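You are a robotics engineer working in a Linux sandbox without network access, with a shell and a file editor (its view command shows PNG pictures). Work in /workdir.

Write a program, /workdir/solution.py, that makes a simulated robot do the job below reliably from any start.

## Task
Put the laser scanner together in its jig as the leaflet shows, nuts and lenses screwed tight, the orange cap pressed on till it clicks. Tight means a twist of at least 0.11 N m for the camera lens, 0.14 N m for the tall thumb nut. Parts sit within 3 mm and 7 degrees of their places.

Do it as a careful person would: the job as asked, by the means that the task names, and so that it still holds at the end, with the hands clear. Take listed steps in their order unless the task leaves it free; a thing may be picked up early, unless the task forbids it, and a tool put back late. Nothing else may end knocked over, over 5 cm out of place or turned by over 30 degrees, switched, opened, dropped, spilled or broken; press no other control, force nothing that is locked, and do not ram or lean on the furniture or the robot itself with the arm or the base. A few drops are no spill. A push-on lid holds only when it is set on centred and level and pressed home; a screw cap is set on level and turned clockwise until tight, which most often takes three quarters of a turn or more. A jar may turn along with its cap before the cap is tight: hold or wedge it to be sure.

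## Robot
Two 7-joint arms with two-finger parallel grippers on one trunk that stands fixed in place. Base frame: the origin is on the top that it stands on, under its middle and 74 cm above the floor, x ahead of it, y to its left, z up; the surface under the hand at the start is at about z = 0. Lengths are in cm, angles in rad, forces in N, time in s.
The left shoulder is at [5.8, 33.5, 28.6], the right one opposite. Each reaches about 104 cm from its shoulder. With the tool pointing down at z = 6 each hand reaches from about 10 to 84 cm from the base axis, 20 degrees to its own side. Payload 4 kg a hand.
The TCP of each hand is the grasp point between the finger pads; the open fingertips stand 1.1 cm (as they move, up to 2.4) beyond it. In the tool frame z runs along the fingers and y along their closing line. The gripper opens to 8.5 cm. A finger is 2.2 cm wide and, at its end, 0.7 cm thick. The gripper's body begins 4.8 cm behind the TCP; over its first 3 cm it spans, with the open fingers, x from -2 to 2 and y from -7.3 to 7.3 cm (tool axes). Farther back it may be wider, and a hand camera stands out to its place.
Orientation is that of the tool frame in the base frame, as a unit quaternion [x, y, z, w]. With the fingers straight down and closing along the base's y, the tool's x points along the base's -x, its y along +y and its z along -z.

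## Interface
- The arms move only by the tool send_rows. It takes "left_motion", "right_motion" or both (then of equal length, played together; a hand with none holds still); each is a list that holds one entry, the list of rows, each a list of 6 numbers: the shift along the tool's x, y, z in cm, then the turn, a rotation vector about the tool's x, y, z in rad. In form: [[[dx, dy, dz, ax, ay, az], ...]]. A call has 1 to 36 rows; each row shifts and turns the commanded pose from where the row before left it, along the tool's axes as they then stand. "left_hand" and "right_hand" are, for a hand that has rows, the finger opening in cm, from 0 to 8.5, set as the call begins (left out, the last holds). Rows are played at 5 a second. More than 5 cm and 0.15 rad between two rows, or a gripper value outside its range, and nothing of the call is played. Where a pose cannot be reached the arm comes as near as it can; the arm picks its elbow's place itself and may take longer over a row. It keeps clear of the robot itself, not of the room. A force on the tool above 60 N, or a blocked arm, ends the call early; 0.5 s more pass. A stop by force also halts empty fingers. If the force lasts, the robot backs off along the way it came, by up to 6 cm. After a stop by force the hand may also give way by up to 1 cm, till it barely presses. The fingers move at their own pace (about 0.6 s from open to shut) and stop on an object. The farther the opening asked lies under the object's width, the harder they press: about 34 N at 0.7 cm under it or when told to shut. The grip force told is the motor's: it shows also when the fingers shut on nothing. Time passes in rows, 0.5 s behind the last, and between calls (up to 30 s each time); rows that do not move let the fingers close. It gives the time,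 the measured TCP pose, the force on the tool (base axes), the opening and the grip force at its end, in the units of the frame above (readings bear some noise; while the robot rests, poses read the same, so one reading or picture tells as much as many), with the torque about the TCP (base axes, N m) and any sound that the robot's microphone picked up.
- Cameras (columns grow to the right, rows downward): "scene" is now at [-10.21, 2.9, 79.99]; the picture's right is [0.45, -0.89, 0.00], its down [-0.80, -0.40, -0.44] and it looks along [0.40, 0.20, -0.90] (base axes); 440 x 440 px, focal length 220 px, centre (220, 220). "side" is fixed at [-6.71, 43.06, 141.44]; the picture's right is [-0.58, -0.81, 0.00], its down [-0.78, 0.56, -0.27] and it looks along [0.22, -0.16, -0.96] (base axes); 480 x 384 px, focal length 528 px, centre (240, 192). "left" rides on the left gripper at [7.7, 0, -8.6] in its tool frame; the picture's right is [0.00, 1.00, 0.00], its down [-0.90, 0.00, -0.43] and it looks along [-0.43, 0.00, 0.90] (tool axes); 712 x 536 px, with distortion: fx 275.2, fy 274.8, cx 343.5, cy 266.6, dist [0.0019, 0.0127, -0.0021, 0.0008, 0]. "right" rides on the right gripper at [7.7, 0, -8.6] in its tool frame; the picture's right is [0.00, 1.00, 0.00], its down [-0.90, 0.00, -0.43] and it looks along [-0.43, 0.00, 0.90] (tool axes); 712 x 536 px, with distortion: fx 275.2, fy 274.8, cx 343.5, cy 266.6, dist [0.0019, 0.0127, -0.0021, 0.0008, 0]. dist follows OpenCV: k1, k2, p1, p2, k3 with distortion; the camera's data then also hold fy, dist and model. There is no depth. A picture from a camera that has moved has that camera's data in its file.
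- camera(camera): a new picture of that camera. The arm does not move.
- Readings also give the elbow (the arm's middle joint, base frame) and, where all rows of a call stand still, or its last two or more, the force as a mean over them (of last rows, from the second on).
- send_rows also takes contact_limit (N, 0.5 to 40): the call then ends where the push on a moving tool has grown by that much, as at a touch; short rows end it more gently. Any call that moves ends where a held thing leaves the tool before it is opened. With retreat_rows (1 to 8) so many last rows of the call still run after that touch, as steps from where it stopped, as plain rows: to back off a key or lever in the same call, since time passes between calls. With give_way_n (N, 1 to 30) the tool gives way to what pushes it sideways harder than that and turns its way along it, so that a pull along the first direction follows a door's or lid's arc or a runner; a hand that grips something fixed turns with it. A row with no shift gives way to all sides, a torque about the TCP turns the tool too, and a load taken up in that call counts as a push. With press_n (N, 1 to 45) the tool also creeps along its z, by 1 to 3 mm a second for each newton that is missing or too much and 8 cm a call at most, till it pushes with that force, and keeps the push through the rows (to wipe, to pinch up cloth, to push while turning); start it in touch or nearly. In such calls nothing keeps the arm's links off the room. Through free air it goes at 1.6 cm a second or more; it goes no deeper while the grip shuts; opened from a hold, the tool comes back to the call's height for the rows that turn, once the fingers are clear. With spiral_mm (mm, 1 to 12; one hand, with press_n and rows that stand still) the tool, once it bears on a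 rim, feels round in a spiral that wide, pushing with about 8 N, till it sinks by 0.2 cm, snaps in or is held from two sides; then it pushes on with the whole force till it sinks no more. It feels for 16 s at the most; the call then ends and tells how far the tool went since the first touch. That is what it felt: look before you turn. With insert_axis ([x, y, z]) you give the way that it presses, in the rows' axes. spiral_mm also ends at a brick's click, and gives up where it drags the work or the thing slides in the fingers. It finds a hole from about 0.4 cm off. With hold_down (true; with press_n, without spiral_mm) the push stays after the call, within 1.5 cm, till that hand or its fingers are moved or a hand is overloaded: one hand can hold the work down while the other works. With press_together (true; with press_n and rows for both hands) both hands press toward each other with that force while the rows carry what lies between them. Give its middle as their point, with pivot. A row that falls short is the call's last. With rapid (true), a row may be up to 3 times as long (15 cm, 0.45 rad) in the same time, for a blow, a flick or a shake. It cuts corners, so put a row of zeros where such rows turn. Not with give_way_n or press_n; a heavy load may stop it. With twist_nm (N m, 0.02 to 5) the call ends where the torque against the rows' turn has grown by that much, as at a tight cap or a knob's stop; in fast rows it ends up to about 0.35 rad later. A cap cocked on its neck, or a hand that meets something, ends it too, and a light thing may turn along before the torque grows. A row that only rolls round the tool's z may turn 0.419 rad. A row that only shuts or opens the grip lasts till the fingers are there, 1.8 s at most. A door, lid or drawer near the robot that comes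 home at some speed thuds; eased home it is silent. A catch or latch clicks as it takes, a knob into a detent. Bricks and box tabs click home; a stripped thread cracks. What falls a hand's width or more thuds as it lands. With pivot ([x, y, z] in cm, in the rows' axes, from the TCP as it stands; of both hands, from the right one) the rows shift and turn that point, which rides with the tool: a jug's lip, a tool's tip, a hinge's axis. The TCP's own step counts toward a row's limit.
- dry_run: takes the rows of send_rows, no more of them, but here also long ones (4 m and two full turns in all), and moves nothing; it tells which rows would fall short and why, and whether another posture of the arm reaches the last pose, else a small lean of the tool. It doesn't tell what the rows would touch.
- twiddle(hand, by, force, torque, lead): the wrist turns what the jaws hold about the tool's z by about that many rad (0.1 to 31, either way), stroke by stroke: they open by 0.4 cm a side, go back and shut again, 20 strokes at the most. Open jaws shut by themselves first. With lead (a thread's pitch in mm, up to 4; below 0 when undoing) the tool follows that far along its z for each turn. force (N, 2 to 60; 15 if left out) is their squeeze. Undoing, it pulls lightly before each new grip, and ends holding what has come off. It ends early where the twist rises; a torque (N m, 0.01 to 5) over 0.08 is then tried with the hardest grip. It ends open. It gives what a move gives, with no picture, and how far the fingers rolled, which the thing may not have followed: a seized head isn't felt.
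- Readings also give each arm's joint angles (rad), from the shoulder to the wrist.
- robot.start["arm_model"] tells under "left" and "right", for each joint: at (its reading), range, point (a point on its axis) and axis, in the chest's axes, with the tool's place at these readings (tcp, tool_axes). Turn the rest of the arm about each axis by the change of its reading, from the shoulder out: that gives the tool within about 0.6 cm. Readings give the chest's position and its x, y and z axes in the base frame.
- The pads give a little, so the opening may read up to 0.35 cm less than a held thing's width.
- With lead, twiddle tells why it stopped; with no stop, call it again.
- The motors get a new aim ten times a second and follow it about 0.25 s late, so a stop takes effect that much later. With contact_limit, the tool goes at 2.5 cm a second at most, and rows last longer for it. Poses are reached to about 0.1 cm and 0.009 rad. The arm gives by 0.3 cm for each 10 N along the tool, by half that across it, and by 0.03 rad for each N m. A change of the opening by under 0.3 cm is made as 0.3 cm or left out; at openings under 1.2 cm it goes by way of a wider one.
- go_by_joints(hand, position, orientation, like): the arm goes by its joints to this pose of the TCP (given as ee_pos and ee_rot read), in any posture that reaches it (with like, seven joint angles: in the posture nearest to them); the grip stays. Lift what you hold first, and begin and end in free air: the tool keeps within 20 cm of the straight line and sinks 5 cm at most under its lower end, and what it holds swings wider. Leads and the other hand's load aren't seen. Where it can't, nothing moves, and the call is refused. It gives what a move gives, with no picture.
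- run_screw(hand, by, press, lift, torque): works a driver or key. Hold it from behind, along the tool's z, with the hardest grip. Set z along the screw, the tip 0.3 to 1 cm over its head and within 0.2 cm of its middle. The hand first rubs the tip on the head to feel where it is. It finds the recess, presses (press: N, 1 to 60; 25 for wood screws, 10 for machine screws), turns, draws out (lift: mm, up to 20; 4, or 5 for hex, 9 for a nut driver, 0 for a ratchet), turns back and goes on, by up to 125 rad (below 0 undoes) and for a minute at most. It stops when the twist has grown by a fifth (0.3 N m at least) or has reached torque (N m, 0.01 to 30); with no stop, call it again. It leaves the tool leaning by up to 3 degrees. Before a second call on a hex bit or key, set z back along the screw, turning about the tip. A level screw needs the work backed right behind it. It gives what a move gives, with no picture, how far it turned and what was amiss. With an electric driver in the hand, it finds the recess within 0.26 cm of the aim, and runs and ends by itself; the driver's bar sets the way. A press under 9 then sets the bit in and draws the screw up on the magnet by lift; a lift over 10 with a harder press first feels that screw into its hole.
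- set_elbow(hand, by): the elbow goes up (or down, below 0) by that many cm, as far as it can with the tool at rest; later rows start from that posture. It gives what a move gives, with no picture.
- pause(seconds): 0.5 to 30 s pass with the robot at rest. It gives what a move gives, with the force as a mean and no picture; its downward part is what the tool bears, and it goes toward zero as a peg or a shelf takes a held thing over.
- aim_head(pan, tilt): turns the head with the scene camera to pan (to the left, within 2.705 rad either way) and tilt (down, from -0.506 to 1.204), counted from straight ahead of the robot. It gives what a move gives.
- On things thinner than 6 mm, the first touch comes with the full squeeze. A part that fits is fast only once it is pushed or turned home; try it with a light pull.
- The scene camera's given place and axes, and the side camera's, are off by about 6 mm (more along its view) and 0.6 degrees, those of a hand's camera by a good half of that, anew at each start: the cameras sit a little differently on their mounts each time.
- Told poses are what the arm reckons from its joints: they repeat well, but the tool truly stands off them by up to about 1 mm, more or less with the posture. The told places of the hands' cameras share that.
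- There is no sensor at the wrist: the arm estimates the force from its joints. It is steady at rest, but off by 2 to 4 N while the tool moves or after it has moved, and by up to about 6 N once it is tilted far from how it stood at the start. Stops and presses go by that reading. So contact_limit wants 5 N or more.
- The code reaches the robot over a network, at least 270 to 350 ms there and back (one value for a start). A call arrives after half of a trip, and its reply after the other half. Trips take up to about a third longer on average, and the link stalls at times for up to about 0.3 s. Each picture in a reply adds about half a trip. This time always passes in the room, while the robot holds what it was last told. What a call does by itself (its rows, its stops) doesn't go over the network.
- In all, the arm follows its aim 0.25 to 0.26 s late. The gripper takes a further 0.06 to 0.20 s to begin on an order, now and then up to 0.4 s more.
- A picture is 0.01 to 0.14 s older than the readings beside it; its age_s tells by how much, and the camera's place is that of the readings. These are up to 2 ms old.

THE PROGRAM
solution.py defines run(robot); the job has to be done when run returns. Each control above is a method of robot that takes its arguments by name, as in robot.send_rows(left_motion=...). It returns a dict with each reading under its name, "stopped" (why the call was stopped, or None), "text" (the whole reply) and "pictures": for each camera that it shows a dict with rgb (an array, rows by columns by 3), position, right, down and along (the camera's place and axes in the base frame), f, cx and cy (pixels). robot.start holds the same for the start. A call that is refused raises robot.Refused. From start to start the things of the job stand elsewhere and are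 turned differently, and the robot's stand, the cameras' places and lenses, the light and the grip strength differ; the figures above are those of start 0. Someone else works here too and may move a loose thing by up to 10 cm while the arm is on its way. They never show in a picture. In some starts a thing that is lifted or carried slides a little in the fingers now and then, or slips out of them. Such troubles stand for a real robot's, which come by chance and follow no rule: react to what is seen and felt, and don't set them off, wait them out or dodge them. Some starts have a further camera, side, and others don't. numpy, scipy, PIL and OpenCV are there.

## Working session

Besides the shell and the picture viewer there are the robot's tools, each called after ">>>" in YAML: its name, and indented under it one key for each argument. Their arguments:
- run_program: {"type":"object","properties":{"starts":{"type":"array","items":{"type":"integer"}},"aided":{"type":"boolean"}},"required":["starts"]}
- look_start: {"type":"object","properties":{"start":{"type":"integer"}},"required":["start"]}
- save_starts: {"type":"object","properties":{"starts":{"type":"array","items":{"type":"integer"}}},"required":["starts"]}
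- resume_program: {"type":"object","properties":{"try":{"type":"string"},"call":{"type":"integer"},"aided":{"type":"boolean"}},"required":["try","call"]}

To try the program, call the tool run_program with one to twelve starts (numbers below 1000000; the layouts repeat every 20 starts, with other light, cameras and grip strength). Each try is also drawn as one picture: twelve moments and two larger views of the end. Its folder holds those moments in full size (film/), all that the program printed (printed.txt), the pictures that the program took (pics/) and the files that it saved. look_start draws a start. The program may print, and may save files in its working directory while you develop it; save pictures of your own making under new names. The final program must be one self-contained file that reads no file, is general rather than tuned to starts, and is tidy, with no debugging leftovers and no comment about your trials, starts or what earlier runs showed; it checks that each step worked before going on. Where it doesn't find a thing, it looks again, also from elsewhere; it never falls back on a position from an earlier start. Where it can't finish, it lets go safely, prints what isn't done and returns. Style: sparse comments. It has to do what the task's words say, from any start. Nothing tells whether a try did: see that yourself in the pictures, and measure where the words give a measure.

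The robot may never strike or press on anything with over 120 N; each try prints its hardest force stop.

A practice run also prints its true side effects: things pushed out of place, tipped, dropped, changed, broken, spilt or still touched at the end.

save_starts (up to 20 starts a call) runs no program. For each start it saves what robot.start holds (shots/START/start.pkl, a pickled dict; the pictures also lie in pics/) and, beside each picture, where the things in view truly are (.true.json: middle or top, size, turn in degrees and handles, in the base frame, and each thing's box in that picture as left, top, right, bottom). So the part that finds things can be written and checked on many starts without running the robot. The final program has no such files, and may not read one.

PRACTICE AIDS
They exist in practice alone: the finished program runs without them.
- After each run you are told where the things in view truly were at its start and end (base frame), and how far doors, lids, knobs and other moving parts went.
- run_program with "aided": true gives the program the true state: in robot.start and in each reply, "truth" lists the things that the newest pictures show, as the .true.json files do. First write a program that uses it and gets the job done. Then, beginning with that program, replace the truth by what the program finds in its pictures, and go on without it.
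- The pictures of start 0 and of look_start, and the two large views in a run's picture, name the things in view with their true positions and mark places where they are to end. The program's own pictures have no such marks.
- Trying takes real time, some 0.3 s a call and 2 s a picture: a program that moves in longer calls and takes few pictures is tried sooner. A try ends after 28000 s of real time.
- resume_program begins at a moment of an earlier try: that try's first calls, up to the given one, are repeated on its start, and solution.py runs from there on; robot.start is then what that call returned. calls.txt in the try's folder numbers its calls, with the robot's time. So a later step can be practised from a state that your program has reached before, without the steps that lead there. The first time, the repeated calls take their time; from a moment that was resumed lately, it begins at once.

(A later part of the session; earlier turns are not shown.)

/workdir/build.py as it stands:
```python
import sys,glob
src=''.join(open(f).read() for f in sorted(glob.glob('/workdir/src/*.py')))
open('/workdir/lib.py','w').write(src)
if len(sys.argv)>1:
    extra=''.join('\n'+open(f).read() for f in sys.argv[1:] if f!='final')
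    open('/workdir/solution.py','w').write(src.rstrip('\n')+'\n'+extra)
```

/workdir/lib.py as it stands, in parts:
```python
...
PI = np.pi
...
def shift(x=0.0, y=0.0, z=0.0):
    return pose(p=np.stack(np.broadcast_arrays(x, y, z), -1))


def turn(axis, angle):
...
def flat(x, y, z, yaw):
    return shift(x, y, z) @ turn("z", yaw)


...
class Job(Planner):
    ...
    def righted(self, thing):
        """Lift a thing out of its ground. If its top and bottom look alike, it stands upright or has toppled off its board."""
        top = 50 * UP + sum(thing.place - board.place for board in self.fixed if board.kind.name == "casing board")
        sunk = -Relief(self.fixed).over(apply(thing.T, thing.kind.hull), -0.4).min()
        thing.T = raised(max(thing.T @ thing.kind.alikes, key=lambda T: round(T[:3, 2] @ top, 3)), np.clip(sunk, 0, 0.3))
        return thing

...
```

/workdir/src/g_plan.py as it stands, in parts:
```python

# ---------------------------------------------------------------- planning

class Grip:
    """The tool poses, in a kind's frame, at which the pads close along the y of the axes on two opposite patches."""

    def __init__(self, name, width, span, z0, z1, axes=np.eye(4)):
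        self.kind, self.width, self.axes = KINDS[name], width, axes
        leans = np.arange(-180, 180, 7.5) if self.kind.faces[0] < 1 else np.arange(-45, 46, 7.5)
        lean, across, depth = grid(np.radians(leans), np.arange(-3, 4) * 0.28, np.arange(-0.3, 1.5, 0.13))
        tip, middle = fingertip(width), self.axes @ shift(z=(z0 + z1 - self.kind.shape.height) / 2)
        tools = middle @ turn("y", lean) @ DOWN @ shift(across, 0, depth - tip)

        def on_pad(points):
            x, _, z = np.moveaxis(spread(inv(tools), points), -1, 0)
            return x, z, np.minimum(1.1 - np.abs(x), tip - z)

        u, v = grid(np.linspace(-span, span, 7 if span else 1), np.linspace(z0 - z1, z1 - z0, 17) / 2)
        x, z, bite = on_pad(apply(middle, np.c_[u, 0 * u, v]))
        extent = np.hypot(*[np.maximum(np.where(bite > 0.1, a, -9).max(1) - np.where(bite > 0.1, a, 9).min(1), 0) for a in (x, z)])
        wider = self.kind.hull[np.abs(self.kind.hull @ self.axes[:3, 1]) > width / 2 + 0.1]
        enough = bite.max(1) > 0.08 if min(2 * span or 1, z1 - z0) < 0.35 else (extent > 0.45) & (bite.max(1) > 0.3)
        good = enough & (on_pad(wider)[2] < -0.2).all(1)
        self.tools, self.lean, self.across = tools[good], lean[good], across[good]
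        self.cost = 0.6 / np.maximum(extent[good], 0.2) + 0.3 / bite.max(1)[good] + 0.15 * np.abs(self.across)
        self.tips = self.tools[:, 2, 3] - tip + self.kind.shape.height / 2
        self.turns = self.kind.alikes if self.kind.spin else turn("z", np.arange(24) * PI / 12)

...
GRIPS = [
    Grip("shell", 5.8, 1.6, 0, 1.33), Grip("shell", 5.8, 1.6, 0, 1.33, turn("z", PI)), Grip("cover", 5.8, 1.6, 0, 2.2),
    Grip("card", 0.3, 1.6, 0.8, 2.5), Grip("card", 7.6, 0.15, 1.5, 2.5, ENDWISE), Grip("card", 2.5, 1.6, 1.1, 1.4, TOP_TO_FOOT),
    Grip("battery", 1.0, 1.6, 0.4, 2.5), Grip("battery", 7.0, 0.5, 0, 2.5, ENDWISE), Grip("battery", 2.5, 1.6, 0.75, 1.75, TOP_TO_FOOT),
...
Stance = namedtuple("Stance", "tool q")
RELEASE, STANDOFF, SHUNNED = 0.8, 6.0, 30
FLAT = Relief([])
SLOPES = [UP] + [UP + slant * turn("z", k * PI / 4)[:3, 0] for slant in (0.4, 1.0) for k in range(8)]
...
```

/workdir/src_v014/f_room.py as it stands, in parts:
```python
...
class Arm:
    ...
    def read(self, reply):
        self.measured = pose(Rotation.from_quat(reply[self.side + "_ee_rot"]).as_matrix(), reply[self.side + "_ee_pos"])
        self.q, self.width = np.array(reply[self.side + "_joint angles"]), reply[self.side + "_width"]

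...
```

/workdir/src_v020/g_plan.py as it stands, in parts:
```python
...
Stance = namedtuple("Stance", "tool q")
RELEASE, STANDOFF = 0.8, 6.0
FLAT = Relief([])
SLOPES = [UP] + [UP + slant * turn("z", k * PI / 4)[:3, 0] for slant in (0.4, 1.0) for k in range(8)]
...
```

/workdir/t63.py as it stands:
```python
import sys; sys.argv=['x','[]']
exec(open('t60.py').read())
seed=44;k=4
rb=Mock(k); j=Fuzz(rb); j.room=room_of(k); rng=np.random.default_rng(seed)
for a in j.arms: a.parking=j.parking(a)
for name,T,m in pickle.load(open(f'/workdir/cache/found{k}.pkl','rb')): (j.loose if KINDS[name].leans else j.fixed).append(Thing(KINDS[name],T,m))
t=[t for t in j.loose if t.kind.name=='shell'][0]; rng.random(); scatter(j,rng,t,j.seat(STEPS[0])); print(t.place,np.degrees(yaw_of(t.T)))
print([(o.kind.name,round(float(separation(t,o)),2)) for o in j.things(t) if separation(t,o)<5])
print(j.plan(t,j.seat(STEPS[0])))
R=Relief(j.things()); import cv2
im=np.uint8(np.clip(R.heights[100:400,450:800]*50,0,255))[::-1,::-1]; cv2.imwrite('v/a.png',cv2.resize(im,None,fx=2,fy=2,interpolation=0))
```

View /workdir/v/a.png

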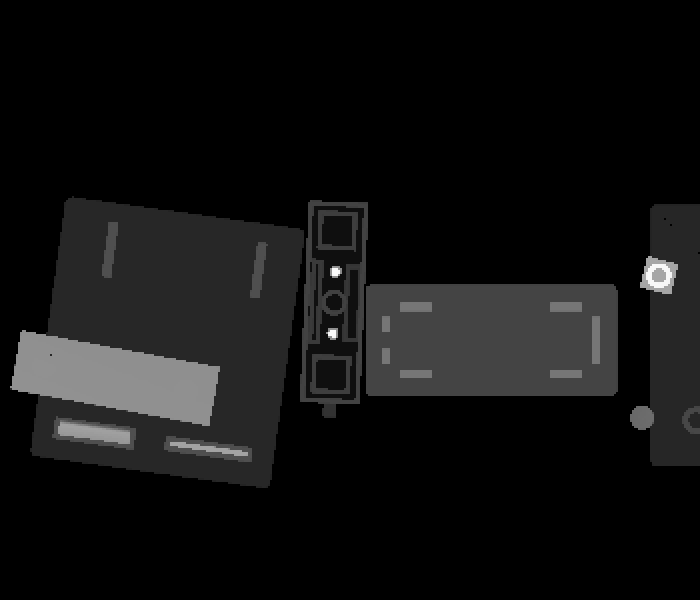

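```bash
cd /workdir && python - <<'E'
def sub(p,a,b):
    s=open(p).read(); assert s.count(a)==1,(p,a,s.count(a)); open(p,'w').write(s.replace(a,b))
G='src/g_plan.py'
sub(G,'''    Grip("shell", 5.8, 1.6, 0, 1.33), Grip("shell", 5.8, 1.6, 0, 1.33, turn("z", PI)), Grip("cover", 5.8, 1.6, 0, 2.2),
''','''    *[Grip("shell", 5.8, 1.6, 0, 1.33, flat(x, 0, 0, yaw)) for x in (0, 4, -4) for yaw in (0, PI)],
    *[Grip("cover", 5.8, 1.6, 0, 2.2, shift(x)) for x in (0, 4, -4)],
''')
sub(G,'''0.15 * np.abs(self.across)
''','''0.15 * np.abs(self.across)
        self.cost += SHUNNED * axes[:3, 3].any()
''')
sub(G,'''RELEASE, STANDOFF, SHUNNED = 0.8, 6.0, 30
''','''RELEASE, STANDOFF = 0.8, 6.0
''')
sub(G,'''# ---------------------------------------------------------------- planning

''','''# ---------------------------------------------------------------- planning

SHUNNED = 30  # the cost of a last resort


''')
E
python build.py; python t63.py | cut -c1-300 | head -4; python t60.py "[44,4,24,3,15]"; head -5 cache/fuzz44.txt
```

```text
[34.74 36.58  2.5 ] -2.5329705255123214
[('jig', 0.24), ('casing board', 0.61)]
Move(cost=np.float64(32.546255571247485), arm=<lib.Arm object at 0x7fb0d23f1010>, grip=<lib.Grip object at 0x7fb0d2730640>, hold=array([[ 1. , -0. , -0. ,  4. ],
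       [-0. , -1. ,  0. , -0. ],
44 ok setbacks 0 limit 0 noview 0 cpu 53
4 ok setbacks 0 limit 0 noview 0 cpu 39
24 ok setbacks 0 limit 0 noview 0 cpu 35
3 ok setbacks 0 limit 0 noview 0 cpu 34
15 ok setbacks 0 limit 0 noview 0 cpu 34
   scattered shell [34.74 36.58  2.5 ] 0
  shell    tilt 0 at [34.74 36.58  2.5 ] left w5.8 play 1.4 cost 32.6 lean 0 -> seat t31 cpu9
   scattered battery [25.03 36.06  0.5 ] 90
  battery  tilt 90 at [25.03 36.06  0.5 ] right w7.0 play 1.4 cost 5.6 lean 30 -> table [13.36 24.35  2.21] lean 60 tilt 0 t156 cpu14
  battery  tilt 0 at [12.45 25.74  1.25] right w7.0 play 1.4 cost 5.6 lean 23 -> seat t215 cpu16
```

```bash
cd /workdir && python build.py dev_hook.py
```

```text
(no output)
```

>>> run_program:
  starts: [122,124,126,127,128,129,130,132,134,139]
  aided: true

```text
start 122: the program ran to its end; ended at 2595 s after 835 calls; force stops 0; side effects: none; picture: runs/021_start122/film.png
truly, at the start (base frame, cm): assembly jig middle [28.1, 23.5, 1.2], turned -178.0 degrees; back shell middle [37.4, 48.8, 4.1], turned 85.0 degrees; flat battery middle [16.2, 49.1, 0.5], turned 83.0 degrees; circuit card middle [20.1, 43.5, 2.1], turned -96.0 degrees; front cover middle [29.1, 50.9, 1.9], turned 91.0 degrees; laser module middle [16.2, -8.4, 0.9], turned 91.0 degrees; camera module middle [45.4, -3.9, 2.6], turned 117.0 degrees; lamp ring middle [42.1, 6.0, 1.0], turned 176.0 degrees; camera module middle [33.4, -16.8, 2.9], turned 22.0 degrees; lamp ring middle [34.7, -5.4, 1.3], turned -1.0 degrees; camera lens middle [29.1, -10.7, 2.5], turned 176.0 degrees; tall thumb nut middle [28.5, -16.6, 2.0], turned -66.0 degrees; camera lens middle [34.6, 1.6, 2.5], turned 100.0 degrees; tall thumb nut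 middle [24.3, -4.3, 2.0], turned -85.0 degrees; laser window cap middle [20.1, -3.5, 1.5], turned 110.0 degrees; laser scanner leaflet middle [56.4, 21.0, 13.3], turned -90.0 degrees
truly, at the end (base frame, cm): assembly jig middle [28.1, 23.5, 1.2], turned -178.0 degrees; back shell middle [31.2, 14.5, 4.3], turned -129.0 degrees; flat battery middle [29.6, 15.1, 3.1], turned -129.0 degrees; circuit card middle [32.2, 12.8, 3.7], turned -129.0 degrees; front cover middle [30.7, 14.0, 4.2], turned 51.0 degrees; laser module middle [30.7, 13.9, 4.2], turned 110.0 degrees; camera module middle [26.3, 8.4, 3.2], turned -41.0 degrees; lamp ring middle [42.1, 6.0, 1.0], turned 176.0 degrees; camera module middle [35.3, 19.5, 5.2], turned 140.0 degrees; lamp ring middle [34.7, -5.4, 1.3], turned -2.0 degrees; camera lens middle [29.1, -10.7, 2.5], turned 176.0 degrees; tall thumb nut middle [28.5, -16.6, 2.0], turned -66.0 degrees; camera lens middle [34.6, 1.6, 2.5], turned 100.0 degrees; tall thumb nut middle [28.3, 11.5, 6.3], turned 98.0 degrees; laser window cap middle [20.1, -3.5, 1.5], turned 110.0 degrees; casing parts board middle [30.6, 47.9, 0.8], turned -96.0 degrees
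Setback: the card slipped out.
Setback: the battery slipped out.
Setback: the battery slipped out.
Setback: the fingers missed the camera.
Setback: the camera slipped out.
Setback: the nut slipped out.
Setback: the nut doesn't draw tight.
Setback: the nut can't be put in as it is held.
Setback: no nut is to be found.
Not done: nut, nut, ring, ring, cap, lens, lens; DEV too many surveys.

start 124: the program ran to its end; ended at 2397 s after 872 calls; force stops 0; side effects: none; picture: runs/021_start124/film.png
truly, at the start (base frame, cm): assembly jig middle [30.9, 21.0, 1.2], turned -90.0 degrees; back shell middle [40.3, 56.3, 4.0], turned -104.0 degrees; flat battery middle [21.5, 60.6, 2.1], turned -98.0 degrees; circuit card middle [19.9, 49.2, 2.1], turned -98.0 degrees; front cover middle [27.1, 58.5, 1.9], turned 79.0 degrees; laser module middle [23.2, -10.6, 2.9], turned 42.0 degrees; camera module middle [37.4, 4.2, 2.9], turned -15.0 degrees; lamp ring middle [33.4, -19.7, 1.1], turned -91.0 degrees; camera module middle [46.0, -17.8, 2.4], turned 93.0 degrees; lamp ring middle [17.4, -5.3, 1.0], turned -175.0 degrees; camera lens middle [32.7, -10.8, 2.5], turned 133.0 degrees; tall thumb nut middle [23.2, 5.9, 1.2], turned -10.0 degrees; camera lens middle [28.0, -22.6, 1.4], turned -2.0 degrees; tall thumb nut middle [38.4, -15.8, 2.0], turned 63.0 degrees; laser window cap middle [45.9, -9.6, 1.0], turned -81.0 degrees; optics parts board middle [31.4, -7.0, 1.0], turned -90.0 degrees
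truly, at the end (base frame, cm): assembly jig middle [30.9, 21.0, 1.2], turned -90.0 degrees; back shell middle [30.9, 21.7, 4.0], turned -90.0 degrees; flat battery middle [29.0, 21.1, 3.2], turned 89.0 degrees; circuit card middle [32.7, 21.0, 3.2], turned 90.0 degrees; front cover middle [30.8, 21.0, 4.0], turned -90.0 degrees; laser module middle [30.9, 21.0, 4.0], turned 48.0 degrees; camera module middle [30.9, 28.2, 4.0], turned 1.0 degrees; lamp ring middle [30.9, 28.2, 5.6], turned -30.0 degrees; camera module middle [30.8, 13.8, 4.0], turned -180.0 degrees; lamp ring middle [30.8, 13.8, 5.6], turned -71.0 degrees; camera lens middle [30.8, 13.8, 7.1], turned 39.0 degrees; tall thumb nut middle [30.9, 17.9, 6.2], turned -48.0 degrees; camera lens middle [30.9, 28.2, 7.1], turned -8.0 degrees; tall thumb nut middle [30.9, 24.1, 6.2], turned -180.0 degrees; laser window cap middle [30.9, 21.0, 5.9], turned -20.0 degrees; casing parts board middle [30.6, 53.3, 0.8], turned -98.0 degrees
Setback: the card slipped out.
Setback: the camera slipped out.
Setback: the cover slipped out.
Setback: the nut slipped out.
Setback: the cap slipped out.
Setback: the lens doesn't draw tight.
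Setback: the lens slipped out.

start 126: the program ran to its end; ended at 2568 s after 888 calls; force stops 0; side effects: none; picture: runs/021_start126/film.png
truly, at the start (base frame, cm): assembly jig middle [34.4, 2.6, 1.2], turned -24.0 degrees; back shell middle [47.1, 44.1, 3.9], turned 71.0 degrees; flat battery middle [20.2, 45.1, 0.5], turned -110.0 degrees; circuit card middle [23.4, 34.9, 2.1], turned -104.0 degrees; front cover middle [31.3, 38.3, 1.9], turned -90.0 degrees; laser module middle [45.2, -33.6, 2.9], turned -61.0 degrees; camera module middle [24.4, -27.9, 2.9], turned 145.0 degrees; lamp ring middle [38.4, -14.5, 1.3], turned -90.0 degrees; camera module middle [50.7, -30.8, 2.5], turned -75.0 degrees; lamp ring middle [34.7, -31.1, 1.3], turned 113.0 degrees; camera lens middle [18.8, -10.9, 1.4], turned 89.0 degrees; tall thumb nut middle [27.2, -40.9, 1.1], turned -141.0 degrees; camera lens middle [27.4, -19.1, 2.5], turned -39.0 degrees; tall thumb nut middle [34.3, -23.2, 2.0], turned 44.0 degrees; laser window cap middle [47.9, -21.1, 1.5], turned -168.0 degrees; laser scanner leaflet middle [62.1, 3.9, 13.3], turned -90.0 degrees
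truly, at the end (base frame, cm): assembly jig middle [34.4, 2.6, 1.2], turned -24.0 degrees; back shell middle [33.7, 2.9, 4.0], turned -24.0 degrees; flat battery middle [33.6, 0.9, 3.2], turned -25.0 degrees; circuit card middle [35.1, 4.3, 3.2], turned 155.0 degrees; front cover middle [34.4, 2.6, 4.0], turned -25.0 degrees; laser module middle [34.4, 2.6, 4.0], turned -44.0 degrees; camera module middle [40.9, -0.4, 4.0], turned 156.0 degrees; lamp ring middle [40.9, -0.4, 5.6], turned -14.0 degrees; camera module middle [27.8, 5.6, 4.0], turned -113.0 degrees; lamp ring middle [27.8, 5.6, 5.6], turned 135.0 degrees; camera lens middle [27.8, 5.6, 7.1], turned -19.0 degrees; tall thumb nut middle [31.6, 3.9, 6.2], turned 165.0 degrees; camera lens middle [40.9, -0.4, 7.1], turned -51.0 degrees; tall thumb nut middle [37.2, 1.3, 6.2], turned -19.0 degrees; laser window cap middle [34.4, 2.6, 5.9], turned -81.0 degrees; casing parts board middle [34.4, 37.9, 0.8], turned -104.0 degrees
Setback: the shell slipped out.
Setback: the card slipped out.
Setback: the battery slipped out.
Setback: the battery slipped out.
Setback: the battery slipped out.
Setback: the cover slipped out.
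Setback: the nut slipped out.
Setback: the nut slipped out.
Setback: the cap slipped out.
Setback: the lens slipped out.

start 127: the program ran to its end; ended at 2060 s after 695 calls; force stops 0; side effects: none; picture: runs/021_start127/film.png
truly, at the start (base frame, cm): assembly jig middle [23.4, 17.3, 1.2], turned -166.0 degrees; back shell middle [35.2, 59.8, 3.7], turned -70.0 degrees; flat battery middle [12.3, 59.3, 1.8], turned 32.0 degrees; circuit card middle [16.4, 43.5, 2.1], turned -90.0 degrees; front cover middle [23.7, 55.8, 1.9], turned 91.0 degrees; laser module middle [27.8, 1.3, 2.9], turned -8.0 degrees; camera module middle [14.9, -5.3, 2.9], turned -80.0 degrees; lamp ring middle [34.6, -1.2, 1.3], turned -114.0 degrees; camera module middle [41.0, -17.7, 2.5], turned 80.0 degrees; lamp ring middle [21.7, -19.3, 1.1], turned 44.0 degrees; camera lens middle [14.4, 3.9, 2.5], turned 154.0 degrees; tall thumb nut middle [31.1, 6.0, 1.2], turned -159.0 degrees; camera lens middle [22.5, -12.2, 2.5], turned 21.0 degrees; tall thumb nut middle [28.0, -5.4, 2.0], turned -129.0 degrees; laser window cap middle [14.4, -15.3, 1.5], turned -91.0 degrees; laser scanner leaflet middle [52.6, 24.2, 13.3], turned -92.0 degrees
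truly, at the end (base frame, cm): assembly jig middle [23.4, 17.3, 1.2], turned -166.0 degrees; back shell middle [24.0, 17.5, 4.0], turned -167.0 degrees; flat battery middle [23.0, 19.1, 3.2], turned -167.0 degrees; circuit card middle [23.8, 15.5, 3.2], turned -167.0 degrees; front cover middle [23.3, 17.3, 4.0], turned 13.0 degrees; laser module middle [23.3, 17.3, 4.0], turned -75.0 degrees; camera module middle [16.4, 15.6, 4.0], turned -166.0 degrees; lamp ring middle [16.4, 15.6, 5.6], turned -149.0 degrees; camera module middle [30.4, 19.0, 4.0], turned 105.0 degrees; lamp ring middle [30.4, 19.0, 5.6], turned 80.0 degrees; camera lens middle [16.4, 15.6, 7.1], turned 165.0 degrees; tall thumb nut middle [20.3, 16.6, 6.2], turned 142.0 degrees; camera lens middle [30.4, 19.0, 7.1], turned 93.0 degrees; tall thumb nut middle [26.4, 18.0, 6.2], turned -114.0 degrees; laser window cap middle [23.3, 17.3, 5.9], turned 100.0 degrees; casing parts board middle [26.4, 49.0, 0.8], turned -90.0 degrees
Setback: the shell slipped out.
Setback: the battery slipped out.
Setback: the camera slipped out.
Setback: the cover slipped out.
Setback: the ring slipped out.
Setback: the ring slipped out.
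Setback: the lens slipped out.

start 128: the program ran to its end; ended at 2545 s after 892 calls; force stops 0; side effects: none; picture: runs/021_start128/film.png
truly, at the start (base frame, cm): assembly jig middle [29.5, 25.8, 1.2], turned -108.0 degrees; back shell middle [47.8, 64.9, 3.8], turned 122.0 degrees; flat battery middle [25.3, 58.6, 2.1], turned -3.0 degrees; circuit card middle [24.7, 52.2, 2.1], turned -92.0 degrees; front cover middle [33.8, 57.5, 1.9], turned -92.0 degrees; laser module middle [39.7, -11.7, 2.9], turned -68.0 degrees; camera module middle [45.8, 9.0, 2.9], turned 47.0 degrees; lamp ring middle [36.5, 3.2, 1.3], turned 76.0 degrees; camera module middle [53.0, -0.3, 1.5], turned 9.0 degrees; lamp ring middle [39.6, -6.0, 1.3], turned -117.0 degrees; camera lens middle [32.8, -7.4, 2.5], turned 47.0 degrees; tall thumb nut middle [22.7, 1.6, 1.2], turned 141.0 degrees; camera lens middle [30.0, -18.7, 1.4], turned -177.0 degrees; tall thumb nut middle [24.9, -5.6, 2.0], turned 84.0 degrees; laser window cap middle [22.5, 8.7, 1.1], turned 17.0 degrees; optics parts board middle [36.4, -2.0, 1.0], turned -90.0 degrees
truly, at the end (base frame, cm): assembly jig middle [29.5, 25.8, 1.2], turned -109.0 degrees; back shell middle [29.7, 26.5, 4.0], turned -109.0 degrees; flat battery middle [27.7, 26.4, 3.2], turned -109.0 degrees; circuit card middle [31.2, 25.3, 3.2], turned 71.0 degrees; front cover middle [29.5, 25.8, 4.0], turned 71.0 degrees; laser module middle [29.5, 25.9, 4.0], turned 11.0 degrees; camera module middle [27.2, 19.0, 4.0], turned -19.0 degrees; lamp ring middle [27.2, 19.1, 5.6], turned 102.0 degrees; camera module middle [31.8, 32.6, 4.0], turned -108.0 degrees; lamp ring middle [31.8, 32.6, 5.6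], turned -23.0 degrees; camera lens middle [27.2, 19.0, 7.1], turned 63.0 degrees; tall thumb nut middle [30.5, 28.8, 6.2], turned 46.0 degrees; camera lens middle [31.8, 32.6, 7.1], turned -162.0 degrees; tall thumb nut middle [28.5, 22.9, 6.2], turned 7.0 degrees; laser window cap middle [29.5, 25.9, 5.9], turned -95.0 degrees; casing parts board middle [34.8, 57.4, 0.8], turned -92.0 degrees
Setback: the card slipped out.
Setback: the battery slipped out.
Setback: the nut slipped out.
Setback: the nut doesn't draw tight.
Setback: the nut slipped out.
Setback: something is in the way of the ring.
Setback: the ring slipped out.

start 129: the program ran to its end; ended at 2568 s after 926 calls; force stops 0; side effects: none; picture: runs/021_start129/film.png
truly, at the start (base frame, cm): assembly jig middle [32.7, 24.6, 1.2], turned -173.0 degrees; back shell middle [42.1, 59.9, 4.1], turned -81.0 degrees; flat battery middle [26.6, 65.8, 2.1], turned 43.0 degrees; circuit card middle [24.7, 51.4, 2.1], turned -81.0 degrees; front cover middle [34.7, 52.7, 1.9], turned -83.0 degrees; laser module middle [32.6, 3.9, 2.9], turned -132.0 degrees; camera module middle [27.2, 8.5, 2.9], turned 99.0 degrees; lamp ring middle [39.4, 8.7, 1.3], turned 26.0 degrees; camera module middle [47.9, -10.4, 2.9], turned 151.0 degrees; lamp ring middle [35.5, -9.4, 1.3], turned -123.0 degrees; camera lens middle [28.7, -18.5, 1.4], turned 8.0 degrees; tall thumb nut middle [44.8, -4.0, 2.0], turned -63.0 degrees; camera lens middle [34.0, -1.4, 2.5], turned -53.0 degrees; tall thumb nut middle [41.8, -18.2, 1.2], turned -68.0 degrees; laser window cap middle [46.0, 4.0, 1.5], turned 53.0 degrees; optics parts board middle [36.4, -2.0, 1.0], turned -90.0 degrees
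truly, at the end (base frame, cm): assembly jig middle [32.7, 24.6, 1.2], turned -173.0 degrees; back shell middle [33.4, 24.7, 4.0], turned -173.0 degrees; flat battery middle [32.4, 26.5, 3.2], turned 7.0 degrees; circuit card middle [32.9, 22.8, 3.2], turned -173.0 degrees; front cover middle [32.7, 24.6, 4.0], turned -174.0 degrees; laser module middle [32.7, 24.6, 4.0], turned 174.0 degrees; camera module middle [25.5, 23.8, 4.0], turned 8.0 degrees; lamp ring middle [25.5, 23.8, 5.6], turned -53.0 degrees; lamp ring middle [39.9, 25.5, 5.6], turned -114.0 degrees; camera lens middle [39.8, 25.5, 7.1], turned -65.0 degrees; tall thumb nut middle [35.7, 25.0, 6.2], turned -31.0 degrees; camera lens middle [25.5, 23.8, 7.1], turned -61.0 degrees; tall thumb nut middle [29.6, 24.3, 6.2], turned -175.0 degrees; laser window cap middle [32.7, 24.6, 5.9], turned -114.0 degrees; casing parts board middle [33.8, 58.3, 0.8], turned -81.0 degrees
Setback: the shell slipped out.
Setback: the card slipped out.
Setback: the laser slipped out.
Setback: the camera slipped out.
Setback: the camera slipped out.
Setback: the nut slipped out.
Setback: the ring slipped out.
Setback: the ring slipped out.
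Setback: the cap slipped out.
Setback: the lens slipped out.

start 130: the program ran to its end; ended at 2868 s after 1041 calls; force stops 0; side effects: none; picture: runs/021_start130/film.png
truly, at the start (base frame, cm): assembly jig middle [28.4, 8.9, 1.2], turned -5.0 degrees; back shell middle [42.7, 37.4, 4.0], turned 82.0 degrees; flat battery middle [16.0, 34.8, 0.5], turned 91.0 degrees; circuit card middle [21.4, 23.5, 2.1], turned -90.0 degrees; front cover middle [31.6, 36.8, 1.9], turned 90.0 degrees; laser module middle [16.1, -18.5, 0.9], turned 91.0 degrees; camera module middle [14.7, -26.6, 1.5], turned 90.0 degrees; lamp ring middle [33.1, -15.2, 1.3], turned -13.0 degrees; camera module middle [26.6, -16.0, 2.9], turned -45.0 degrees; lamp ring middle [25.9, -26.1, 1.3], turned 128.0 degrees; camera lens middle [43.8, -20.6, 2.5], turned 104.0 degrees; tall thumb nut middle [43.6, -15.6, 2.0], turned -171.0 degrees; camera lens middle [47.4, -27.4, 1.4], turned 92.0 degrees; tall thumb nut middle [38.7, -23.4, 2.0], turned 27.0 degrees; laser window cap middle [26.7, -39.6, 1.2], turned -65.0 degrees; laser scanner leaflet middle [57.2, 2.7, 13.3], turned -90.0 degrees
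truly, at the end (base frame, cm): assembly jig middle [28.4, 8.9, 1.2], turned -5.0 degrees; back shell middle [27.7, 9.0, 4.0], turned -5.0 degrees; flat battery middle [28.3, 7.1, 3.2], turned 175.0 degrees; circuit card middle [28.6, 10.7, 3.2], turned -5.0 degrees; front cover middle [28.4, 8.9, 4.0], turned -5.0 degrees; laser module middle [28.4, 8.9, 4.0], turned 178.0 degrees; camera module middle [35.6, 8.3, 4.0], turned 176.0 degrees; lamp ring middle [21.3, 9.5, 5.6], turned -6.0 degrees; camera module middle [21.2, 9.5, 4.0], turned 86.0 degrees; lamp ring middle [35.6, 8.3, 5.6], turned 148.0 degrees; camera lens middle [35.6, 8.3, 7.1], turned 158.0 degrees; tall thumb nut middle [25.3, 9.2, 6.2], turned -164.0 degrees; camera lens middle [21.2, 9.5, 7.1], turned 162.0 degrees; tall thumb nut middle [31.5, 8.6, 6.2], turned 15.0 degrees; laser window cap middle [28.4, 8.9, 5.9], turned -125.0 degrees; casing parts board middle [31.4, 29.0, 0.8], turned -90.0 degrees
Setback: the shell slipped out.
Setback: the card slipped out.
Setback: the battery slipped out.
Setback: the battery slipped out.
Setback: the laser is no longer there.
Setback: the camera slipped out.
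Setback: the camera slipped out.
Setback: the nut slipped out.
Setback: the ring slipped out.
Setback: the cap slipped out.
Setback: the lens slipped out.
Setback: the lens slipped out.

start 132: the program ran to its end; ended at 2652 s after 951 calls; force stops 0; side effects: none; picture: runs/021_start132/film.png
truly, at the start (base frame, cm): assembly jig middle [29.4, 27.0, 1.2], turned 35.0 degrees; back shell middle [44.4, 60.2, 3.5], turned -89.0 degrees; flat battery middle [17.1, 64.2, 0.5], turned -91.0 degrees; circuit card middle [21.7, 48.3, 2.1], turned -89.0 degrees; front cover middle [30.6, 54.0, 1.9], turned -89.0 degrees; laser module middle [21.0, 12.1, 0.9], turned -1.0 degrees; camera module middle [36.4, -2.0, 2.9], turned 114.0 degrees; lamp ring middle [33.7, 7.9, 1.3], turned -48.0 degrees; camera module middle [27.7, 5.1, 2.9], turned -13.0 degrees; lamp ring middle [28.8, -13.7, 1.3], turned -180.0 degrees; camera lens middle [13.8, -11.0, 1.4], turned -92.0 degrees; tall thumb nut middle [28.9, -6.8, 2.0], turned -13.0 degrees; camera lens middle [40.4, -11.0, 2.5], turned -177.0 degrees; tall thumb nut middle [41.1, 14.4, 1.1], turned -70.0 degrees; laser window cap middle [19.9, -4.3, 1.5], turned 178.0 degrees; optics parts board middle [31.4, -2.0, 1.0], turned -90.0 degrees
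truly, at the end (base frame, cm): assembly jig middle [29.4, 27.0, 1.2], turned 35.0 degrees; back shell middle [28.8, 26.6, 4.0], turned 35.0 degrees; flat battery middle [30.4, 25.4, 3.2], turned 35.0 degrees; circuit card middle [28.3, 28.5, 3.2], turned -145.0 degrees; front cover middle [29.4, 27.0, 4.0], turned -145.0 degrees; laser module middle [29.4, 27.0, 4.0], turned 46.0 degrees; camera module middle [23.5, 22.9, 4.0], turned 126.0 degrees; lamp ring middle [35.3, 31.1, 5.6], turned 41.0 degrees; camera module middle [35.3, 31.1, 4.0], turned -54.0 degrees; lamp ring middle [23.5, 22.9, 5.6], turned -150.0 degrees; camera lens middle [23.5, 22.9, 7.1], turned -150.0 degrees; tall thumb nut middle [26.8, 25.2, 6.2], turned -1.0 degrees; camera lens middle [35.3, 31.1, 7.1], turned 22.0 degrees; tall thumb nut middle [31.9, 28.8, 6.2], turned -23.0 degrees; laser window cap middle [29.4, 27.0, 5.9], turned 162.0 degrees; casing parts board middle [31.6, 54.0, 0.8], turned -89.0 degrees
Setback: the shell slipped out.
Setback: the card slipped out.
Setback: the camera slipped out.
Setback: the nut slipped out.
Setback: the ring slipped out.
Setback: the cap slipped out.
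Setback: the lens slipped out.
Setback: the lens doesn't draw tight.
Setback: the fingers missed the lens.

start 134: the program ran to its end; ended at 2564 s after 954 calls; force stops 0; side effects: none; picture: runs/021_start134/film.png
truly, at the start (base frame, cm): assembly jig middle [31.1, 10.8, 1.2], turned -165.0 degrees; back shell middle [44.0, 35.2, 4.1], turned -90.0 degrees; flat battery middle [22.7, 43.6, 2.1], turned -114.0 degrees; circuit card middle [25.5, 29.5, 2.1], turned -90.0 degrees; front cover middle [32.0, 45.3, 1.9], turned 107.0 degrees; laser module middle [46.1, -16.5, 2.9], turned 178.0 degrees; camera module middle [41.1, -35.6, 2.4], turned 74.0 degrees; lamp ring middle [39.5, -9.7, 1.3], turned 174.0 degrees; camera module middle [33.4, -20.5, 2.9], turned -65.0 degrees; lamp ring middle [36.3, -30.0, 1.3], turned 26.0 degrees; camera lens middle [51.1, -27.6, 1.4], turned -99.0 degrees; tall thumb nut middle [23.4, -25.7, 2.0], turned -90.0 degrees; camera lens middle [22.9, -31.2, 2.5], turned -167.0 degrees; tall thumb nut middle [47.2, -4.2, 1.2], turned -24.0 degrees; laser window cap middle [29.6, -25.4, 1.5], turned 102.0 degrees; laser scanner leaflet middle [62.3, 11.6, 13.3], turned -92.0 degrees
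truly, at the end (base frame, cm): assembly jig middle [31.1, 10.8, 1.2], turned -165.0 degrees; back shell middle [31.8, 11.0, 4.0], turned -166.0 degrees; flat battery middle [30.7, 12.6, 3.2], turned -166.0 degrees; circuit card middle [31.6, 9.0, 3.2], turned -166.0 degrees; front cover middle [31.1, 10.8, 4.0], turned -166.0 degrees; laser module middle [31.1, 10.8, 4.0], turned -138.0 degrees; camera module middle [24.1, 9.0, 4.0], turned 15.0 degrees; lamp ring middle [38.1, 12.6, 5.6], turned 174.0 degrees; camera module middle [38.1, 12.6, 4.0], turned 16.0 degrees; lamp ring middle [24.1, 9.0, 5.6], turned 93.0 degrees; camera lens middle [38.1, 12.6, 7.1], turned -7.0 degrees; tall thumb nut middle [34.1, 11.6, 6.2], turned -56.0 degrees; camera lens middle [24.1, 9.0, 7.1], turned -137.0 degrees; tall thumb nut middle [28.1, 10.0, 6.2], turned -86.0 degrees; laser window cap middle [31.1, 10.8, 5.9], turned -163.0 degrees; casing parts board middle [35.6, 36.1, 0.8], turned -90.0 degrees
Setback: the card slipped out.
Setback: the fingers missed the card.
Setback: the card slipped out.
Setback: the fingers missed the card.
Setback: the fingers missed the card.
Setback: the battery slipped out.
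Setback: the camera slipped out.
Setback: the camera slipped out.
Setback: the camera slipped out.
Setback: the cover slipped out.
Setback: the nut slipped out.
Setback: the ring slipped out.
Setback: the cap slipped out.

start 139: the program ran to its end; ended at 2159 s after 748 calls; force stops 0; side effects: none; picture: runs/021_start139/film.png
truly, at the start (base frame, cm): assembly jig middle [29.1, -1.0, 1.2], turned -170.0 degrees; back shell middle [44.8, 36.8, 4.1], turned -90.0 degrees; flat battery middle [24.4, 46.4, 2.1], turned 48.0 degrees; circuit card middle [26.4, 31.1, 2.1], turned -90.0 degrees; front cover middle [35.3, 36.6, 1.9], turned -90.0 degrees; laser module middle [30.9, -29.0, 2.9], turned -138.0 degrees; camera module middle [50.7, -19.3, 2.6], turned 125.0 degrees; lamp ring middle [34.2, -13.2, 1.3], turned 128.0 degrees; camera module middle [45.5, -13.7, 2.9], turned -76.0 degrees; lamp ring middle [24.5, -30.4, 1.3], turned -13.0 degrees; camera lens middle [32.2, -23.8, 2.5], turned -36.0 degrees; tall thumb nut middle [17.9, -21.4, 1.1], turned 10.0 degrees; camera lens middle [29.8, -33.6, 2.5], turned 89.0 degrees; tall thumb nut middle [40.9, -18.8, 2.0], turned 148.0 degrees; laser window cap middle [44.3, -25.9, 1.5], turned 77.0 degrees; laser scanner leaflet middle [63.0, 5.6, 13.3], turned -89.0 degrees
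truly, at the end (base frame, cm): assembly jig middle [29.1, -1.0, 1.2], turned -170.0 degrees; back shell middle [29.8, -0.9, 4.0], turned -171.0 degrees; flat battery middle [28.8, 0.8, 3.2], turned -171.0 degrees; circuit card middle [29.4, -2.8, 3.2], turned -171.0 degrees; front cover middle [29.1, -1.0, 4.0], turned -171.0 degrees; laser module middle [29.1, -1.0, 4.0], turned -78.0 degrees; camera module middle [36.2, 0.2, 4.0], turned -81.0 degrees; lamp ring middle [22.1, -2.1, 5.6], turned 62.0 degrees; camera module middle [22.0, -2.2, 4.0], turned -80.0 degrees; lamp ring middle [36.2, 0.2, 5.6], turned -45.0 degrees; camera lens middle [22.0, -2.2, 7.1], turned -32.0 degrees; tall thumb nut middle [26.1, -1.5, 6.2], turned -11.0 degrees; camera lens middle [36.2, 0.2, 7.1], turned 92.0 degrees; tall thumb nut middle [32.2, -0.5, 6.2], turned 114.0 degrees; laser window cap middle [29.1, -1.0, 5.9], turned 172.0 degrees; casing parts board middle [36.3, 36.6, 0.8], turned -90.0 degrees
Setback: the card slipped out.
Setback: the battery slipped out.
Setback: the laser slipped out.
Setback: the cover slipped out.
Setback: the nut slipped out.
Setback: the nut slipped out.
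Setback: the ring slipped out.
Setback: the lens slipped out.
```

```bash
cd /workdir; ls; cat sb.sh lg.sh; ./sb.sh 021 122
```

```text
__pycache__
all_truth.txt
base.py
build.py
cache
data.py
dev_bot.py
dev_card.py
dev_e1.py
dev_e2.py
dev_e3.py
dev_hook.py
dev_survey.py
dims.py
ev.py
kin0.py
lg.sh
lib.py
mock.py
o.txt
o1.txt
o1_old.txt
o2.txt
o2_old.txt
par.sh
pics
runs
sb.sh
shots
solution.py
src
src_v014
src_v015
src_v017
src_v018
src_v020
st.py
start0
t1.py
t10.py
t11.py
t12.out
t12.py
t13.py
t14.py
t15.py
t16.py
t17.py
t18.py
t19.py
t2.py
t20.py
t21.py
t22.py
t23.py
t24.py
t25.py
t26.py
t27.py
t28.py
t3.py
t30.py
t31.py
t32.py
t33.py
t34.py
t35.py
t36.py
t37.py
t38.py
t39.py
t4.py
t40.py
t41.py
t42.py
t43.py
t44.py
t45.py
t46.py
t47.py
t48.py
t49.py
t5.py
t50.py
t51.py
t52.py
t53.py
t54.py
t55.py
t56.py
t57.py
t58.py
t59.py
t6.py
t60.py
t61.py
t62.py
t63.py
t7.py
t8.py
t9.py
v
vis.py
#!/bin/bash
# sb.sh run start : setbacks only
grep -E 'SETBACK|CHAOS|REFUSED|WRONG|survey$|clearing|SLID|Traceback|Error' runs/$1_start$2/log.txt | sed -e 's/ c[0-9]*\]/]/' -e "s/'//g" -e 's/  */ /g' -e 's/\[ /[/g' -e 's/!!! SETBACK [A-Za-z]* //' -e 's/@ .assemble, advance,*/@/' | cut -c1-${3:-130}
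#!/bin/bash
# lg.sh run start from to : compact log
awk -v a=$3 -v b=$4 '{n=substr($1,2)+0; if(n>=a&&n<=b) print}' runs/$1_start$2/log.txt | sed -e 's/stopped in row \([0-9]*\) ([a-z]* hand): the force on the tool changed.*/touch r\1/' -e 's/ c[0-9]*\]/]/' -e 's/send_rows //' -e "s/'//g" -e 's/  */ /g' -e 's/\[ /[/g' | cut -c1-${5:-210}
[96 t255] CHAOS drop card early [20.96 41.9 5.73]
[98 t259] the card slipped out @ carry, insert, hover, travel, fly, _swing, _drop]
[127 t326] REFUSED go_by_joints it found no way there; nothing moved
[185 t446] REFUSED go_by_joints it found no way there; nothing moved
[212 t501] the battery slipped out @ carry, insert, hover, travel, fly, _swing, swing, call]
[231 t538] the battery slipped out @ carry, pick, move, rows, call]
[254 t582] REFUSED go_by_joints it found no way there; nothing moved
[404 t919] the fingers missed the camera @ carry, pick]
[426 t966] CHAOS drop camera hover [35.14 23.65 7.95]
[428 t970] the camera slipped out @ carry, insert, _hovered, _drop]
[515 t1136] CHAOS drop nut way [26.59 16.35 8.69]
[517 t1139] the nut slipped out @ carry, insert, hover, travel, fly, _swing, _drop]
[570 t1927] the nut doesnt draw tight @ carry, screw]
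[603 t1996] held SLID moved [-0.12 -0.01 0.02] [0. -9. 0.] nut [24.79 23.28 8.9 ] tilt 8 | true tilt 6 err [0.09 -0.02 0.1 ]
[603 t1996] the nut cant be put in as it is held @ carry, insert, hover]
[625 t2044] survey
[652 t2115] survey
[693 t2243] survey
[720 t2302] survey
[741 t2361] no nut is to be found @ carry, locate]
[753 t2391] survey
[793 t2490] survey
```

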